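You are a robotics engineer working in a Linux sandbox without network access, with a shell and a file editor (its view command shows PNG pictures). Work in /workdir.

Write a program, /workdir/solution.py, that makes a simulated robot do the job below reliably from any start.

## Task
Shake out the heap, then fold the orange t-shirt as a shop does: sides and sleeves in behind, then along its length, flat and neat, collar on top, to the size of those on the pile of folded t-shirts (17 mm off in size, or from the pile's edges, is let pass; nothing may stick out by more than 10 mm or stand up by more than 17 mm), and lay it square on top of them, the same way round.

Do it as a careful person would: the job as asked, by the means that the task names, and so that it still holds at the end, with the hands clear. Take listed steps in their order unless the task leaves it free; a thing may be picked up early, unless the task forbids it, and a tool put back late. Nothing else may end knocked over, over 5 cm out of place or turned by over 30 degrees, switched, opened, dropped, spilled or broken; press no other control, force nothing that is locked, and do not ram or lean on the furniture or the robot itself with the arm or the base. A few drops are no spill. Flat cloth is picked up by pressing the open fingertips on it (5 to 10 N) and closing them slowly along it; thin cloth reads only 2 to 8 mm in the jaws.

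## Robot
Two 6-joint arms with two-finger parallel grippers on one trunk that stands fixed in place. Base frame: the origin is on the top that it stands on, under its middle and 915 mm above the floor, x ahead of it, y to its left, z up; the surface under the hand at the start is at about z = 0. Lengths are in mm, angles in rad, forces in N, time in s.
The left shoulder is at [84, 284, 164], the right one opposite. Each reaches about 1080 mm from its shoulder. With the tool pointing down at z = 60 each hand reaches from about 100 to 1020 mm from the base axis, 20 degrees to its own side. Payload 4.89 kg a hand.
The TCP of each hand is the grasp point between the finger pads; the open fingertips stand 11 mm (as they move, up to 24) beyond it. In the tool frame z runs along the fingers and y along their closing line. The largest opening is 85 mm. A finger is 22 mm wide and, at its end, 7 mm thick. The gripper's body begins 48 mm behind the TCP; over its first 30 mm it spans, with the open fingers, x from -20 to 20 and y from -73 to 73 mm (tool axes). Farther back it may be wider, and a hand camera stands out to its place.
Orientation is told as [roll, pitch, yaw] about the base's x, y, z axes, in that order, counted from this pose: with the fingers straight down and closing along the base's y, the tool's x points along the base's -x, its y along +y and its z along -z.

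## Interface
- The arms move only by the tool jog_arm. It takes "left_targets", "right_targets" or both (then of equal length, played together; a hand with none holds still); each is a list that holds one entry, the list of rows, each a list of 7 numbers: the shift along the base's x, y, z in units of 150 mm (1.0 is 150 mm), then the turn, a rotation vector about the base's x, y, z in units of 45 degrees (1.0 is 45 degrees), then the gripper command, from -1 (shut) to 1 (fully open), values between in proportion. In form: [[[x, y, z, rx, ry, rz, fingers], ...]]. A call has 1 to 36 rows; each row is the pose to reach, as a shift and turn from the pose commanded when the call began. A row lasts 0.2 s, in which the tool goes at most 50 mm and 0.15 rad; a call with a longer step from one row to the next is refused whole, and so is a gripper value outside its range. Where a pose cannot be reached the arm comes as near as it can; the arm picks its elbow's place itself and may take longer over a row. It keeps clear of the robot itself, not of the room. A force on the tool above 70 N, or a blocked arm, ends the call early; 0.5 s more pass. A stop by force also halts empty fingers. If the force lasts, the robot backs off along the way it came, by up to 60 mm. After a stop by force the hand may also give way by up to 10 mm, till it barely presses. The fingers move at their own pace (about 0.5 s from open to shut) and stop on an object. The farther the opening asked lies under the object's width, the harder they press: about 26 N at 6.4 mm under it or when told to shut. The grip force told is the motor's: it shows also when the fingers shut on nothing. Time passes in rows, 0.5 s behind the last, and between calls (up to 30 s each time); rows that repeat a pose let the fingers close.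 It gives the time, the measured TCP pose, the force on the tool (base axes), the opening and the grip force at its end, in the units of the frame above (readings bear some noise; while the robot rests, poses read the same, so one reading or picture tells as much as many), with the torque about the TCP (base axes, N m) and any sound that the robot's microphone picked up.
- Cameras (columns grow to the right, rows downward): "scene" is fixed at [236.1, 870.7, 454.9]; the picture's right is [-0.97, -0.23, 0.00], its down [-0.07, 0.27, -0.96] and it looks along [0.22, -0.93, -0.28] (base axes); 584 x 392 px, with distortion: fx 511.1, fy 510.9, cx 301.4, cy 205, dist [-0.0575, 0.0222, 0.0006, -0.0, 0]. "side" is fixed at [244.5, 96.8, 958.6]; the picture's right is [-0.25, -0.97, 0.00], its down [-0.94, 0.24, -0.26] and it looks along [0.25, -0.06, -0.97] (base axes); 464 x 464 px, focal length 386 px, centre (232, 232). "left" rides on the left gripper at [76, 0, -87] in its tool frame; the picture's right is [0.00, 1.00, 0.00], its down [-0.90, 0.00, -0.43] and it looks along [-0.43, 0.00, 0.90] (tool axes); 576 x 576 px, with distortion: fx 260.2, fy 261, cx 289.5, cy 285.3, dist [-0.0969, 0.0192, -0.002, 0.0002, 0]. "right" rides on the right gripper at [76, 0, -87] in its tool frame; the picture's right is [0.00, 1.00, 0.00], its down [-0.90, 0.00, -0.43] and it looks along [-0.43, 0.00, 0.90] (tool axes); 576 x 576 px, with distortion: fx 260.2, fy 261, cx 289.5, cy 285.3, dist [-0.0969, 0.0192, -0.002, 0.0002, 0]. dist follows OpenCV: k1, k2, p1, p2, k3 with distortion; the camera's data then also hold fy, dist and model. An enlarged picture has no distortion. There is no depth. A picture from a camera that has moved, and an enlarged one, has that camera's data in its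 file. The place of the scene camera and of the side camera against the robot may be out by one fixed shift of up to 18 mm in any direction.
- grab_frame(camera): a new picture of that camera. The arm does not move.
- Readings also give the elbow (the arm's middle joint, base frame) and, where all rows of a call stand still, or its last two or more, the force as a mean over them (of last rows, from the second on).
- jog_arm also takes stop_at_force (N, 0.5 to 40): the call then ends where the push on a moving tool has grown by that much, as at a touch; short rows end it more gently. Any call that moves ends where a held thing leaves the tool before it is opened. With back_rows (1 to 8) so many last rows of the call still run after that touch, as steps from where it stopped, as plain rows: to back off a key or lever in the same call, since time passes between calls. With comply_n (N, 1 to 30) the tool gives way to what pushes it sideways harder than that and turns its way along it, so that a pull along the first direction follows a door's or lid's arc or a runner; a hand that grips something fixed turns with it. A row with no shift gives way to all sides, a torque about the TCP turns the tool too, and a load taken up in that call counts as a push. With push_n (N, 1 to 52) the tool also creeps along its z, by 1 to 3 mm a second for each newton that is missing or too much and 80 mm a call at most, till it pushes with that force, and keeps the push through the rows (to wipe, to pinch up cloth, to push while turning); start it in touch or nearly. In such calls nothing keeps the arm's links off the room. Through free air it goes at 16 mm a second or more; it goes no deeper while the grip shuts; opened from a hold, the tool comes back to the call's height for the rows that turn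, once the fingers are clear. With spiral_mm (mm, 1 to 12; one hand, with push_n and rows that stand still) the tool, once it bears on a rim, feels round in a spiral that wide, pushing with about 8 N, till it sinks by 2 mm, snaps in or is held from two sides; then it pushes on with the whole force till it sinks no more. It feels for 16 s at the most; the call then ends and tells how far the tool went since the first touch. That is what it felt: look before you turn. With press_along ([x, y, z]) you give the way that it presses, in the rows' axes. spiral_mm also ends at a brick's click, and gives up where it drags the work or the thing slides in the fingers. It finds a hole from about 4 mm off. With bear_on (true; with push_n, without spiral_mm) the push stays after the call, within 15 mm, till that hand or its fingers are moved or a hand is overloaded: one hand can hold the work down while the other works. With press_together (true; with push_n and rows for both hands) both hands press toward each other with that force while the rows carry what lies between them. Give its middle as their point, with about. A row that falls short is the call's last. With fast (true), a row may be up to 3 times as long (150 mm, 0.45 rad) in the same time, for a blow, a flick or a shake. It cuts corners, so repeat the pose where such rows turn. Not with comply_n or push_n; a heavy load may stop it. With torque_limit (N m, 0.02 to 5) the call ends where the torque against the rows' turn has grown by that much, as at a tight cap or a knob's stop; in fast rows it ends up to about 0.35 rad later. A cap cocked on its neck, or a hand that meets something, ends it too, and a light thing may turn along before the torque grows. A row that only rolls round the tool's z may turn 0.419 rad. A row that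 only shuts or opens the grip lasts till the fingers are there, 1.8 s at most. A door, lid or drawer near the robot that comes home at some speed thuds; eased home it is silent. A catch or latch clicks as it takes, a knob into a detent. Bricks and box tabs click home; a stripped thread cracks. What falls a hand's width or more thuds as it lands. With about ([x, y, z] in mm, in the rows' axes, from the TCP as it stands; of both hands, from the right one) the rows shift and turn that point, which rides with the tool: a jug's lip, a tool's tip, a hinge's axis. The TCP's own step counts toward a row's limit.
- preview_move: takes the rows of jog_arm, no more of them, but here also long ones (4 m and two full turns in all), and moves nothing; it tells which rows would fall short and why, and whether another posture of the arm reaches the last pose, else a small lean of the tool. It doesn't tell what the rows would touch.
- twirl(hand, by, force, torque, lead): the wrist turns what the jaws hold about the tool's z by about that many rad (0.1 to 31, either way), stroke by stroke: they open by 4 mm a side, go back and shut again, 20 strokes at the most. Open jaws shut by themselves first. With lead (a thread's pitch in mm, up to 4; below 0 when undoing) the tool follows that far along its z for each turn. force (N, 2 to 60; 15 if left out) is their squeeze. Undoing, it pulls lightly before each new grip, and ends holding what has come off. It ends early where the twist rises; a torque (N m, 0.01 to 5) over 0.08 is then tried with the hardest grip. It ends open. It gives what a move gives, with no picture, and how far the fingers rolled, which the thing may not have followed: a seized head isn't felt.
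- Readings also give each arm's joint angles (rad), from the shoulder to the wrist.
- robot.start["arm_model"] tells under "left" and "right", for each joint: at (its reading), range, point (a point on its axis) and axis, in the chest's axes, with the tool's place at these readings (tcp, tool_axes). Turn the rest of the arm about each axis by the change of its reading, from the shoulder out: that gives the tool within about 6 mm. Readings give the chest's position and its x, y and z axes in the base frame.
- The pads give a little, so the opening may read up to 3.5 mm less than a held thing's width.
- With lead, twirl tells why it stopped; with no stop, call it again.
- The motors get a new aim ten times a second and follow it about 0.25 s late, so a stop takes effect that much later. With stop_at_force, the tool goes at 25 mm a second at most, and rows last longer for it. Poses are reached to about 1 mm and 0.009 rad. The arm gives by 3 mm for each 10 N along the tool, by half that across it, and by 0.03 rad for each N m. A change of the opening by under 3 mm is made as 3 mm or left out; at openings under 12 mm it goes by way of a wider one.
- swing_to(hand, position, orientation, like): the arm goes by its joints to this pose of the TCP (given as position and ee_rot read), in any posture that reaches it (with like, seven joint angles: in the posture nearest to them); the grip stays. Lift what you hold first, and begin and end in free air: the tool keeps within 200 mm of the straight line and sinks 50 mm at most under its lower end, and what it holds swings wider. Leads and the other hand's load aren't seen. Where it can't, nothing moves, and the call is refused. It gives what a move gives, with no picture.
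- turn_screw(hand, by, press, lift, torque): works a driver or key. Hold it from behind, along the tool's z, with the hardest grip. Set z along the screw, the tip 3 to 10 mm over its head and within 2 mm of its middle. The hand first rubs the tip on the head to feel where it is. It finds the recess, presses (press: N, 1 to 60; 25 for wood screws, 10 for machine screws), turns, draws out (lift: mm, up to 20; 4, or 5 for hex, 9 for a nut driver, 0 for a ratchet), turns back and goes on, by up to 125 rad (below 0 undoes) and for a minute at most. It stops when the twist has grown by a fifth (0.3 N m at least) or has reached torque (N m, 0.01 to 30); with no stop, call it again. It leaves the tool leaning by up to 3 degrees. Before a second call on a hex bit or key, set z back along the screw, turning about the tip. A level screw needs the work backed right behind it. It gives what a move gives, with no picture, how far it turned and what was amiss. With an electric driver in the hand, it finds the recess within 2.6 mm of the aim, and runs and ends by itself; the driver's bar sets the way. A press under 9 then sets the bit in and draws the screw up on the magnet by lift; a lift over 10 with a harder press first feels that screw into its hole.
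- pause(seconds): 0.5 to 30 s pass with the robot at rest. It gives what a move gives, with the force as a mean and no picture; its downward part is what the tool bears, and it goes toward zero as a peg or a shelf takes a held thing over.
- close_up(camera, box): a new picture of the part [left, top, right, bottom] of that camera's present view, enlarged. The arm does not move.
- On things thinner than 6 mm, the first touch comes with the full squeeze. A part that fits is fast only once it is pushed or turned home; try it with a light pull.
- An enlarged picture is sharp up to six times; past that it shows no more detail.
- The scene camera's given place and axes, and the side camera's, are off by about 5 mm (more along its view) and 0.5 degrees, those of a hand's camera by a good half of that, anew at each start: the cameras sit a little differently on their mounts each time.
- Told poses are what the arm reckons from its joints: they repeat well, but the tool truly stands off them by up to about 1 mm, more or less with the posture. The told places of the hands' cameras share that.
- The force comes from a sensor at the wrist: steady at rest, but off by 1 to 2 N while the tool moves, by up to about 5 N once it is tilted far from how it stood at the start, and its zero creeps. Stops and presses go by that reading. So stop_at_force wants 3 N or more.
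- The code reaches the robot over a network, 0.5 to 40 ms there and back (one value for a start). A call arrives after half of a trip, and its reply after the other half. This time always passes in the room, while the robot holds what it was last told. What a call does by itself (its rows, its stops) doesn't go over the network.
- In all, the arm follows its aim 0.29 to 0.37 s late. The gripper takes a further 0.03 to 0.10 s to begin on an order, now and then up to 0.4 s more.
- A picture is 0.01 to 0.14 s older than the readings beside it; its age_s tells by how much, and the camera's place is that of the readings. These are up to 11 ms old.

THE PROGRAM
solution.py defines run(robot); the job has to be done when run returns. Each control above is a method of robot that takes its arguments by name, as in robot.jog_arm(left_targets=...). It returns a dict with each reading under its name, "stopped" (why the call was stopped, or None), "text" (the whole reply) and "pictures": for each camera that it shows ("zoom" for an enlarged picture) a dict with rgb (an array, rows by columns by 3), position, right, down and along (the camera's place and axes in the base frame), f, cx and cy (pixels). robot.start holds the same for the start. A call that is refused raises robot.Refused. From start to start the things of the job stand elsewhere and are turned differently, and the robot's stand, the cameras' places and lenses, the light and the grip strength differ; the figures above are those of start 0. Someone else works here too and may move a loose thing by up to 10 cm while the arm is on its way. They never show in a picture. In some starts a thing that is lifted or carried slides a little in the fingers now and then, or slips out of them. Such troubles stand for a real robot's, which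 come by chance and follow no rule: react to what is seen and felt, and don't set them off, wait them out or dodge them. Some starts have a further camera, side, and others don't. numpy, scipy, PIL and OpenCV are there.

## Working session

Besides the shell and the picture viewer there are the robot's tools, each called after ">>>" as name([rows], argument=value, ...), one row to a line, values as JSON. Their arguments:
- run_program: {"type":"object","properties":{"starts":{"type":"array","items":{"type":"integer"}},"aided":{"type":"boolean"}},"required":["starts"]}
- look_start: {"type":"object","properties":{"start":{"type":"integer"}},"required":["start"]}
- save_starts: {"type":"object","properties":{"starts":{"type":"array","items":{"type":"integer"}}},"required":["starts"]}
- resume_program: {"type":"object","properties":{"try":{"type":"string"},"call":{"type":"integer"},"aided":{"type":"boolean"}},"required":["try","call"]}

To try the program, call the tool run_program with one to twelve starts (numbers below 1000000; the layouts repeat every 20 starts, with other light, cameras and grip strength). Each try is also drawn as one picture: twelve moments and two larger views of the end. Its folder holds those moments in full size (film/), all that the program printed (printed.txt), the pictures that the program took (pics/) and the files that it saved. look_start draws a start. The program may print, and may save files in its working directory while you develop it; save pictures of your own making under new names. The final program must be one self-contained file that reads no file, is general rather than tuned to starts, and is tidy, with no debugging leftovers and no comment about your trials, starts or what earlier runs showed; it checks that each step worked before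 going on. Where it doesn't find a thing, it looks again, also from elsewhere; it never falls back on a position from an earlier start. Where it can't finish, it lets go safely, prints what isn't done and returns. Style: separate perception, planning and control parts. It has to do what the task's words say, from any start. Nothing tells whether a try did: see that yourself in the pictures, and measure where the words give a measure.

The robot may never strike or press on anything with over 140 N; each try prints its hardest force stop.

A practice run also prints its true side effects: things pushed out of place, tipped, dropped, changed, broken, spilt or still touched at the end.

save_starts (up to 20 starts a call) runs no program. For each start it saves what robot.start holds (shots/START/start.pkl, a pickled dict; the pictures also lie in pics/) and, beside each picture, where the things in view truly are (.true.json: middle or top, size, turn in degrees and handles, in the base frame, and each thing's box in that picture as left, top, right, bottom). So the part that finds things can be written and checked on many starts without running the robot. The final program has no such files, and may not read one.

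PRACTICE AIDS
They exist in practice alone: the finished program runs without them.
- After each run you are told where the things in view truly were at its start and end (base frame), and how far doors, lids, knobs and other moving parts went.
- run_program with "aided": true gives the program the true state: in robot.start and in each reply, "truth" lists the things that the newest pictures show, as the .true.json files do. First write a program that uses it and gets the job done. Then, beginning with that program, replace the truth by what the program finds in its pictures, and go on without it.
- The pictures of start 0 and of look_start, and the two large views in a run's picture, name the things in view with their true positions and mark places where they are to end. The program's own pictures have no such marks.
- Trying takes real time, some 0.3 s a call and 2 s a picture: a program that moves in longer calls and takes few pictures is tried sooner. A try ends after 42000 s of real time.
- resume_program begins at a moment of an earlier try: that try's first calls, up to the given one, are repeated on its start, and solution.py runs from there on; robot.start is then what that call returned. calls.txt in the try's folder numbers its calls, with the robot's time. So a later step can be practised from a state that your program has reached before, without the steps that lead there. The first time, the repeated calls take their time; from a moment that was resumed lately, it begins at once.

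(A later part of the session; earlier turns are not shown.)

```bash
cd /workdir && ls && wc -l src/*.py && cat src/a_base.py src/b_cam.py
```

```text
build.sh
dev
pics
runs
shots
solution.py
src
src_010
src_011
src_015
src_016
src_019
src_024
src_025
src_026
start0
   45 src/a_base.py
  420 src/b_cam.py
  176 src/c_arms.py
  483 src/d_plan.py
  114 src/e_rig.py
  297 src/f_job.py
 1535 total
"""Shake out a heaped t-shirt, fold it as a shop does and lay it on the pile.

Lengths are in mm and angles in rad, in the robot's base frame.
"""
import contextlib
import copy
import itertools
import re

import cv2
import numpy as np
from scipy import ndimage as ndi
from scipy.spatial import cKDTree
from scipy.spatial.transform import Rotation

HANDS = ("left", "right")
SIDE = {"left": 1, "right": -1}
OTHER = {"left": "right", "right": "left"}


class Setback(Exception):
    """A step did not work out."""


def unit(v):
    return np.asarray(v, float) / (np.linalg.norm(v) + 1e-12)


def normal(v):
    return np.array([-v[1], v[0]])


def heading(v):
    return np.arctan2(v[1], v[0])


def wrap(angle):
    return (angle + np.pi) % (2 * np.pi) - np.pi


def turn(angle):
    c, s = np.cos(angle), np.sin(angle)
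    return np.array([[c, -s], [s, c]])


# ---------------------------------------------------------------- perception

def project(picture, points):
    """The pixels of points in a picture; far outside it for points that it cannot show."""
    d = np.asarray(points, float) - picture["position"]
    depth = d @ np.asarray(picture["along"], float)
    x, y = (d @ np.asarray(picture[axis], float) / np.maximum(depth, 1.0) for axis in ("right", "down"))
    r2 = x * x + y * y
    hidden = (depth <= 1) | (r2 > 3.5)
    if picture.get("dist") is not None:
        k1, k2, p1, p2, k3 = picture["dist"]
        k = 1 + r2 * (k1 + r2 * (k2 + r2 * k3))
        x, y = x * k + 2 * p1 * x * y + p2 * (r2 + 2 * x * x), y * k + p1 * (r2 + 2 * y * y) + 2 * p2 * x * y
    pixels = np.stack([picture["f"] * x + picture["cx"], picture.get("fy", picture["f"]) * y + picture["cy"]], -1)
    return np.where(hidden[..., None], -1e4, pixels)


class Grid:
    """A part of the counter, divided into cells, as seen from straight above."""

    def __init__(self, x_range, y_range, cell=2.0):
        self.corner, self.cell = np.array([x_range[1], y_range[1]], float), cell
        self.shape = (round(np.ptp(x_range) / cell), round(np.ptp(y_range) / cell))
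        self.points = self.corner - cell * np.moveaxis(np.indices(self.shape), 0, -1)

    def cells(self, points):
        return (self.corner - points) / self.cell

    def colours(self, picture, z):
        """The picture laid on the level z."""
        pixels = project(picture, np.dstack([self.points, np.full(self.shape, z)])).astype(np.float32)
        return cv2.remap(np.ascontiguousarray(picture["rgb"]), pixels[..., 0], pixels[..., 1], cv2.INTER_LINEAR)

    def view(self, picture, z):
        """The tones on the level z against the counter's (green to red, blue to red, red), and which cells are seen."""
        rgb = self.colours(picture, z)
        seen = rgb.sum(-1) > 45
        tones = np.log(rgb + 3.0) @ np.array([[-1, -1, 1], [1, 0, 0], [0, 1, 0]])
        counter = tones[seen & (tones[..., 0] > -0.5) & (tones[..., 0] < -0.1)]
        tones -= np.median(counter, 0) if len(counter) else 0
        glaring = rgb[..., 0] > 251  # red at its limit hides how red a thing is
        tones[..., 0] += 4 * glaring * np.minimum(ndi.maximum_filter(tones[..., 0], 3) + 0.04, 0)
        return tones, seen

    def depth(self, mask):
        """How far each cell lies inside a region; negative outside."""
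        inner, outer = (cv2.distanceTransform(m.astype(np.uint8), cv2.DIST_L2, 5) for m in (mask, ~mask))
        return np.where(mask, inner - 0.5, 0.5 - outer).clip(-200, 200) * self.cell


def hue(tones):
    """How much greener than the counter a tone is, whatever its saturation."""
    return tones[..., 0] - 0.4 * tones[..., 1]


def orange(tones, seen):
    return ndi.binary_opening(seen & (tones[..., 0] + 2 * hue(tones) < -0.4) & (tones[..., 0] < -0.1), np.ones((2, 2)))


def cool(tones, seen):
    return ndi.binary_opening(seen & (tones[..., 1] - tones[..., 0] > 0.18) & (tones[..., 1] > 0.4) & (tones[..., 2] < -0.3), np.ones((5, 5)))


def largest(mask):
    count, labels, stats, _ = cv2.connectedComponentsWithStats(mask.astype(np.uint8))
    return labels == 1 + np.argmax(stats[1:, cv2.CC_STAT_AREA]) if count > 1 else mask


def resample(ring, step):
    """Evenly spaced points round a closed outline, counter-clockwise, and their outward normals."""
    if cv2.contourArea(ring.astype(np.float32), True) < 0:
        ring = ring[::-1]
    ring = np.vstack([ring, ring[:1]])
    run = np.r_[0, np.cumsum(np.linalg.norm(np.diff(ring, axis=0), axis=1))]
    at = np.arange(0, run[-1] - step / 2, step)
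    points = np.stack([np.interp(at, run, ring[:, k]) for k in (0, 1)], 1)
    along = np.roll(points, -2, 0) - np.roll(points, 2, 0)
    along /= np.linalg.norm(along, axis=1, keepdims=True) + 1e-9
    return points, np.stack([along[:, 1], -along[:, 0]], 1)


class Outline:
    """The orange shirt's silhouette on a level, from one picture or several.

    Its print may close gaps of twice the bridge; others marks the cells of orange things that are not the shirt.
    """

    def __init__(self, pictures, grid, z=3.0, bridge=50.0, others=np.False_):
        self.grid, total, weight, printed = grid, 0.0, 1e-6, False
        for picture in pictures:
            tones, seen = grid.view(picture, z)
            plain, blue = orange(tones, seen) & ~others, tones[..., 1]
            nearby = ndi.binary_fill_holes(grid.depth(grid.depth(plain) > -bridge) > bridge)
            ink = ndi.binary_opening(seen & nearby & ~plain & ((blue > 0.35) | (blue < -0.4)), np.ones((3, 3)))
            cloth = ndi.binary_fill_holes(largest(plain | (nearby & (grid.depth(ink) > -12))))
            total = total + seen * grid.depth(cloth).clip(-15, 15)
            weight = weight + seen
            printed = printed | ((grid.depth(cloth) > 5) & (blue > 0.1))
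        self.mask = ndi.binary_fill_holes(largest(total / weight > 0))
        self.points = grid.points[self.mask]
        self.area = len(self.points) * grid.cell ** 2
        if self.area < 12000:
            raise Setback("the shirt is not in view")
        self.middle = self.points.mean(0)
        self.print = grid.points[printed & self.mask]
        self.shows_front = len(self.print) > 80
        self.depths = grid.depth(self.mask)
        ring = max(cv2.findContours(self.mask.astype(np.uint8), cv2.RETR_EXTERNAL, cv2.CHAIN_APPROX_NONE)[0], key=len)
        self.edge, self.normals = resample(ndi.gaussian_filter1d(grid.points[ring[:, 0, 1], ring[:, 0, 0]], 1.0, 0, mode="wrap"), 6.0)
        self.edge += self.normals * grid.cell / 2

    def depth(self, points):
        cells = np.moveaxis(self.grid.cells(np.asarray(points, float)), -1, 0)
        return ndi.map_coordinates(self.depths, cells.reshape(2, -1), order=1, mode="nearest").reshape(cells.shape[1:])

    def rim(self, inside, out, reach=200.0):
        """Where the outline is left on the way from a point inside it in the direction out."""
        steps = np.arange(0, reach)
        outside = np.nonzero(self.depth(inside + steps[:, None] * out) < 0)[0]
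        return inside + out * (steps[outside[0]] if len(outside) else reach)

    def tip(self, point):
        """The outline's point next to a given one, and the way that the cloth points there."""
        end = self.edge[np.argmin(np.linalg.norm(self.edge - point, axis=1))]
        return end, unit(end - self.points[np.linalg.norm(self.points - end, axis=1) < 45].mean(0))

    def tips(self):
        """Points of the outline well apart from each other, first those that stand out farthest and thinnest."""
        crowd, found = cKDTree(self.points).query_ball_point(self.edge, 35, return_length=True), []
        for point in self.edge[np.argsort(0.5 * crowd - np.linalg.norm(self.edge - self.middle, axis=1))]:
            if all(np.linalg.norm(point - other) > 70 for other in found):
                found.append(point)
        return found

    def filled(self):
        """The points within the outline's convex hull."""
        hull = cv2.convexHull(np.argwhere(self.mask)[:, ::-1].astype(np.int32))
        return self.grid.points[cv2.fillConvexPoly(np.zeros(self.mask.shape, np.uint8), hull, 1) > 0]


# The flat shirt's pattern: u runs across it, v along it from the collar's top.
HALF_PATTERN = np.array([(157, -436), (159, -300), (165, -182), (208, -189), (252, -107), (138, -42), (51, 0), (30, -11)], float)
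PATTERN = np.vstack([HALF_PATTERN, HALF_PATTERN[::-1] * [-1, 1]])
HEM_CORNER, SLEEVE_TIP = HALF_PATTERN[[0, 4]]
LENGTH = -HEM_CORNER[1]
EDGE, EDGE_NORMALS = resample(PATTERN, 6.0)
FABRIC = np.array([(u, v) for u in np.arange(-258, 259, 4.0) for v in np.arange(-438, 3, 4.0)
                   if cv2.pointPolygonTest(PATTERN.astype(np.float32), (u, v), False) >= 0])
BODY_EDGE = (abs(EDGE[:, 0]) < 130) | (EDGE[:, 1] < -205)
PRINT = np.array([0.0, -172.0])
CHEST = (abs(FABRIC - PRINT) < [80, 64]).all(1)


class Lay:
    """The pattern placed on the counter and folded along straight lines."""

    def __init__(self, angle, shift, folds=(), matched=0.0):
        self.angle, self.shift, self.folds, self.matched = angle, np.asarray(shift, float), folds, matched
        self.across, self.up = turn(angle).T

    def flat(self, fabric):
        return np.asarray(fabric, float) @ turn(self.angle).T + self.shift

    def own(self, points):
        return (points - self.shift) @ turn(self.angle)

    def place(self, fabric):
        points = self.flat(fabric)
        for out, level in self.folds:
            points = points - np.clip(2 * (points @ out - level) - 6, 0, None)[..., None] * out
        return points

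    def layered(self, site, radius):
        """Whether a site of the pattern is folded away, or other parts are folded over or under it."""
        near = np.linalg.norm(self.place(FABRIC) - self.flat(site), axis=1) < radius
        strangers = np.count_nonzero(near & (np.linalg.norm(FABRIC - site, axis=1) > radius + 20))
        return strangers > 14 or np.linalg.norm(self.place(site) - self.flat(site)) > 10


def likely_lays(outline):
    """Placings of the pattern that many of the outline's points vote for."""
    between = heading(outline.normals.T)[:, None] - heading(EDGE_NORMALS.T)
    pivot, angles = np.array([0, -LENGTH / 2]), np.radians(np.arange(0, 360, 3))
    votes = np.zeros((len(angles), 100, 100), np.float32)
    for k, angle in enumerate(angles):
        i, j = np.nonzero(np.cos(between - angle) > 0.97)
        bins = np.rint((outline.edge[i] - (EDGE[j] - pivot) @ turn(angle).T - outline.middle) / 6 + 50).astype(int)
        np.add.at(votes[k], tuple(bins[((bins >= 0) & (bins < 100)).all(1)].T), 1)
        votes[k] = cv2.GaussianBlur(votes[k], (0, 0), 1.0)
    peaks = np.argwhere((votes == ndi.maximum_filter(votes, (5, 9, 9), mode="wrap")) & (votes > 0.25 * votes.max()))
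    peaks = peaks[np.argsort(-votes[tuple(peaks.T)])[:40]]
    return [Lay(angles[k], outline.middle + (np.array([i, j]) - 50) * 6 - turn(angles[k]) @ pivot) for k, i, j in peaks]


def snug(outline, lay):
    """The placing, moved so that the pattern's edge lies best on the outline."""
    tree = cKDTree(outline.edge)
    for reach in (16, 12, 9, 7, 6):
        points = lay.flat(EDGE)
        distance, nearest = tree.query(points)
        near = (distance < reach) & (((EDGE_NORMALS @ turn(lay.angle).T) * outline.normals[nearest]).sum(1) > 0.8)
        if near.sum() < 8:
            break
        middle, out = points[near].mean(0), outline.normals[nearest[near]]
        arm = points[near] - middle
        slopes = np.c_[out, (arm[:, 0] * out[:, 1] - arm[:, 1] * out[:, 0]) / 100]
        misses = ((outline.edge[nearest[near]] - points[near]) * out).sum(1)
        step = np.linalg.solve(slopes.T @ slopes + 0.5 * np.eye(3), slopes.T @ misses)
        lay = Lay(lay.angle + step[2] / 100, turn(step[2] / 100) @ (lay.shift - middle) + middle + step[:2], (), 6.0 * near.sum())
    return lay


def straight_edges(outline):
    """The outline's straight stretches, which may be folds, as outward normals and levels."""
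    lines, ring = [], outline.edge.astype(np.float32)
    for points, slack, least in ((ring, 9, 45), (cv2.convexHull(ring, clockwise=False)[:, 0], 6, 70)):
        corners = cv2.approxPolyDP(points, slack, True)[:, 0]
        for a, b in zip(corners, np.roll(corners, -1, 0)):
            length, out = np.linalg.norm(b - a), -normal(unit(b - a))
            run = (ring - a) @ unit(b - a)
            near = ring[(run > 0) & (run < length) & (abs((ring - a) @ out) < 25) & (outline.normals @ out > 0.85)]
            if length > least and len(near) > 4:
                line = cv2.fitLine(near, cv2.DIST_HUBER, 0, 0.01, 0.01)[:, 0]
                out = normal(line[:2]) * np.sign(normal(line[:2]) @ out)
                if not any(out @ o > 0.999 and abs(o @ line[2:] - level) < 5 for o, level in lines):
                    lines.append((out, out @ line[2:]))
    return lines


def read_lay(outline):
    """The placing of the pattern, with up to three folds, that explains the outline best."""
    lines, coarse = straight_edges(outline), outline.mask[1::3, 1::3]

    def covered(points):
        cells = np.clip((outline.grid.cells(points - 1) / 3).astype(int), 0, np.array(coarse.shape) - 1)
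        mask = np.zeros_like(coarse)
        mask[tuple(cells.T)] = True
        return mask

    def misfit(lay):
        points = lay.place(FABRIC)
        wrong = np.count_nonzero(covered(points) != coarse) + 3 * np.count_nonzero(printed & ~covered(points[CHEST]))
        return 36.0 * wrong + 1200 * len(lay.folds) - 8 * lay.matched

    def with_folds(lay):
        for _ in range(3):
            edge = lay.place(EDGE)
            folded = [Lay(lay.angle, lay.shift, lay.folds + (line,), lay.matched) for line in lines
                      if (edge @ line[0]).max() > line[1] + 18]
            best = min([lay] + folded, key=misfit)
            if best is lay:
                break
            lay = best
        return lay

    printed = covered(outline.print)
    lays = sorted((snug(outline, lay) for lay in likely_lays(outline)), key=lambda lay: -lay.matched)
    return min(map(with_folds, lays[:20]), key=misfit)


class Block:
    """Something folded to a rectangle: its middle, the way its collar points, its size and top."""

    def __init__(self, middle, up, width, length, top=0.0):
        self.middle, self.up, self.left = middle, up, normal(up)
        self.width, self.length, self.top = width, length, top

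    def at(self, along, aside=0.0):
        return self.middle + self.up * along + self.left * aside

    def own(self, points):
        """How far points lie from its middle towards the collar and to the left."""
        return np.moveaxis((points - self.middle) @ np.c_[self.up, self.left], -1, 0)


def box_round(points, up):
    """The rectangle round points whose length runs about along up, turned to fit their sides."""
    def spans(direction):
        return np.percentile(points @ np.c_[direction, normal(direction)], [1.5, 98.5], axis=0)
    up = min((turn(a) @ up for a in np.radians(np.arange(-12, 12.1, 0.5))), key=lambda d: np.prod(np.diff(spans(d), axis=0)))
    ends = np.percentile(points @ up, [0.02, 99.98]) + [-1, 1]
    sides = spans(up)[:, 1]
    return Block(up * ends.mean() + normal(up) * sides.mean(), up, np.ptp(sides) / 0.97, np.ptp(ends))


COLLAR_POINTS, ROUNDING = 6.0, 7.5  # what a folded shirt's top face lacks of its whole size


def find_pile(pictures, grid):
    """The top shirt of the pile: the cool-coloured rectangle on which the pictures agree."""
    def region(z):
        masks = [cool(*grid.view(picture, z)) for picture in pictures]
        count, labels, stats, _ = cv2.connectedComponentsWithStats(np.all(masks, 0).astype(np.uint8))
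        for k in np.argsort(-stats[1:, cv2.CC_STAT_AREA]) + 1:
            points = grid.points[labels == k].astype(np.float32)
            size = sorted(cv2.minAreaRect(points)[1])
            if 140 < size[0] and size[1] < 300 and len(points) * grid.cell ** 2 > 0.8 * np.prod(size):
                either = ndi.binary_propagation(labels == k, mask=np.any(masks, 0) & (grid.depth(labels == k) > -25))
                return len(points) / either.sum(), z, points
        return 0.0, z, None

    agreement, level, points = max(map(region, np.arange(16.0, 80, 4)), key=lambda found: found[0])
    if agreement < 0.85:
        return None
    _, size, degrees = cv2.minAreaRect(points)
    block = box_round(points, turn(np.radians(degrees) + (size[1] > size[0]) * np.pi / 2)[:, 0])
    along, _ = block.own(points)
    if np.sum(along > block.length / 2 - 16) > np.sum(along < 16 - block.length / 2):
        block = Block(block.middle, -block.up, block.width, block.length)
    return Block(block.at(4), block.up, block.width + 2 * ROUNDING, block.length + COLLAR_POINTS + ROUNDING, level)


def orange_things(pictures, grid, z):
    return grid.depth(np.any([orange(*grid.view(picture, z)) for picture in pictures], 0)) > -4


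def things_round(pile, pictures, grid):
    """Points on whatever stands beyond the pile or hangs over its end: no picture shows the counter or the pile behind them."""
    along, aside = pile.own(grid.points)
    beyond = (along > pile.length / 2 - 70) & (along < pile.length / 2 + 150) & (abs(aside) < pile.width / 2 + 40)
    points = []
    for z in (110.0, 150.0):
        views = [grid.view(picture, z) for picture in pictures]
        foreign = [seen & ((abs(hue(tones)) > 0.17) | (tones[..., 2] < -1)) & (grid.depth(cool(tones, seen)) < -6) for tones, seen in views]
        filled = ndi.binary_opening(np.all(foreign, 0), np.ones((5, 5)))
        points += [(*point, z) for point in grid.points[beyond & filled & ~ndi.binary_erosion(filled, border_value=1)][::2]]
    return np.reshape(points, (-1, 3))


def things_on(grid, pictures, outline):
    """Points on low things that stand on the counter: sharp edges, other than the shirt's, on which two pictures agree above it."""
    sharpness = 0.0
    for z in (30, 38, 46, 54):
        a, b = (np.dstack([ndi.gaussian_filter(np.log(grid.colours(picture, z) + 3.0), (1.3, 1.3, 0), order) for order in ((1, 0, 0), (0, 1, 0))])
                for picture in pictures)
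        sharpness = np.maximum(sharpness, np.minimum(np.linalg.norm(a, axis=-1), np.linalg.norm(b, axis=-1)) * ((a * b).sum(-1) > 0))
    labels, _ = ndi.label((sharpness > 2.3 * np.median(sharpness)) & (outline.depth(grid.points) < -35), np.ones((3, 3)))
    edges = (np.bincount(labels.ravel()) > 50)[labels] & (labels > 0)
    points = grid.points[::3, ::3][edges[::3, ::3]]
    return np.c_[points, np.full(len(points), 35.0)]


def side_reach(outline, block, side):
    """How far one side of a folded shirt lies from its middle, row by row up to the shoulder."""
    along, aside = block.own(outline.points)
    return np.array([(side * aside[abs(along - row) < 6]).max(initial=0) for row in np.arange(15 - block.length / 2, block.length / 2 - 40, 12)])


def ragged(outline, block):
    """How far anything sticks out at the sides of a folded shirt."""
    return max(reach.max() - np.median(reach) for reach in (side_reach(outline, block, side) for side in (1, -1)))


def shoulder_drop(outline, block):
    """How far the corners lie behind the collar; a hem that shows beyond the shoulders fills them."""
    along, aside = block.own(outline.points)
    return along.max() - np.mean([along[side * aside > np.median(side_reach(outline, block, side)) - 12].max() for side in (1, -1)])


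def hem_line(outline, strip):
    """A point on the hem of a shirt whose sides are folded in."""
    ends = [outline.rim(strip.at(-120, aside), -strip.up) for aside in np.linspace(-70, 70, 8)]
    return strip.at(np.median(strip.own(np.array(ends))[0]))


def overhangs(outline, pile):
    """How far a shirt reaches beyond each of the pile's four edges."""
    along, aside = pile.own(outline.edge)
    return np.array([along.max(), -along.min(), aside.max(), -aside.min()]) - np.repeat([pile.length, pile.width], 2) / 2


def pile_showing(pictures, grid, laid, z):
    """How far the pile's top shirt is seen to reach out from under a shirt that lies on it."""
    along, aside = laid.own(grid.points)
    beyond = np.maximum(abs(along) - laid.length / 2, abs(aside) - laid.width / 2)
    blue = np.all([cool(*grid.view(picture, z)) for picture in pictures], 0)
    return beyond[ndi.binary_propagation(blue & (beyond < 12), mask=blue)].max(initial=0)


class Relief:
    """How far the top of a folded shirt stands over its middle height: the levels on which close pictures of its weave agree."""

    def __init__(self, pictures, block, base):
        self.grid = Grid(*(block.middle[:, None] + [-140, 140]), 1.0)
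        levels = base + np.arange(3, 58, 1.5)
        scores = np.array([self.agreement(pictures, z) for z in levels])
        heights = ndi.median_filter(levels[scores.argmax(0)], 5)
        along, aside = block.own(self.grid.points)
        inside = (abs(along) < block.length / 2 - 8) & (abs(aside) < block.width / 2 - 6)
        labels, _ = ndi.label(ndi.binary_opening(inside & (scores.max(0) > 0.3) & (ndi.morphological_gradient(heights, 3) < 3.1), np.ones((3, 3))))
        known = (labels > 0) & (np.bincount(labels.ravel()) > 500)[labels]
        self.rise = np.where(known, heights - np.median(heights[known]), 0) if known.any() else 0.0 * heights

    def agreement(self, pictures, z):
        def blurred(image, sigma):
            return cv2.GaussianBlur(image, (0, 0), sigma)

        textures = []
        for picture in pictures:
            light = np.log(self.grid.colours(picture, z).sum(-1, dtype=np.float32) + 10)
            detail = blurred(light, 0.8) - blurred(light, 3.0)
            textures.append(detail / np.sqrt(blurred(detail ** 2, 3.0) + 1e-5))
        return blurred(np.min([blurred(a * b, 2.0) for a, b in itertools.combinations(textures, 2)], 0), 2.5)

    def bumps(self, least):
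        """The spots that rise more than that, highest first."""
        rise = self.rise.copy()
        while rise.max() > least:
            spot = self.grid.points[rise == rise.max()][0]
            near = np.linalg.norm(self.grid.points - spot, axis=-1) < 45
            yield self.grid.points[near & (rise > rise.max() - 2)].mean(0)
            rise[near] = 0


def cloth_near(picture, grid, spot, out):
    """Whether the picture shows cloth on the counter round a spot, or a little behind it."""
    along, aside = Block(spot, out, 0, 0).own(grid.points)
    return np.count_nonzero(orange(*grid.view(picture, 3.0)) & (along > -40) & (along < 35) & (abs(aside) < 35)) > 80
```

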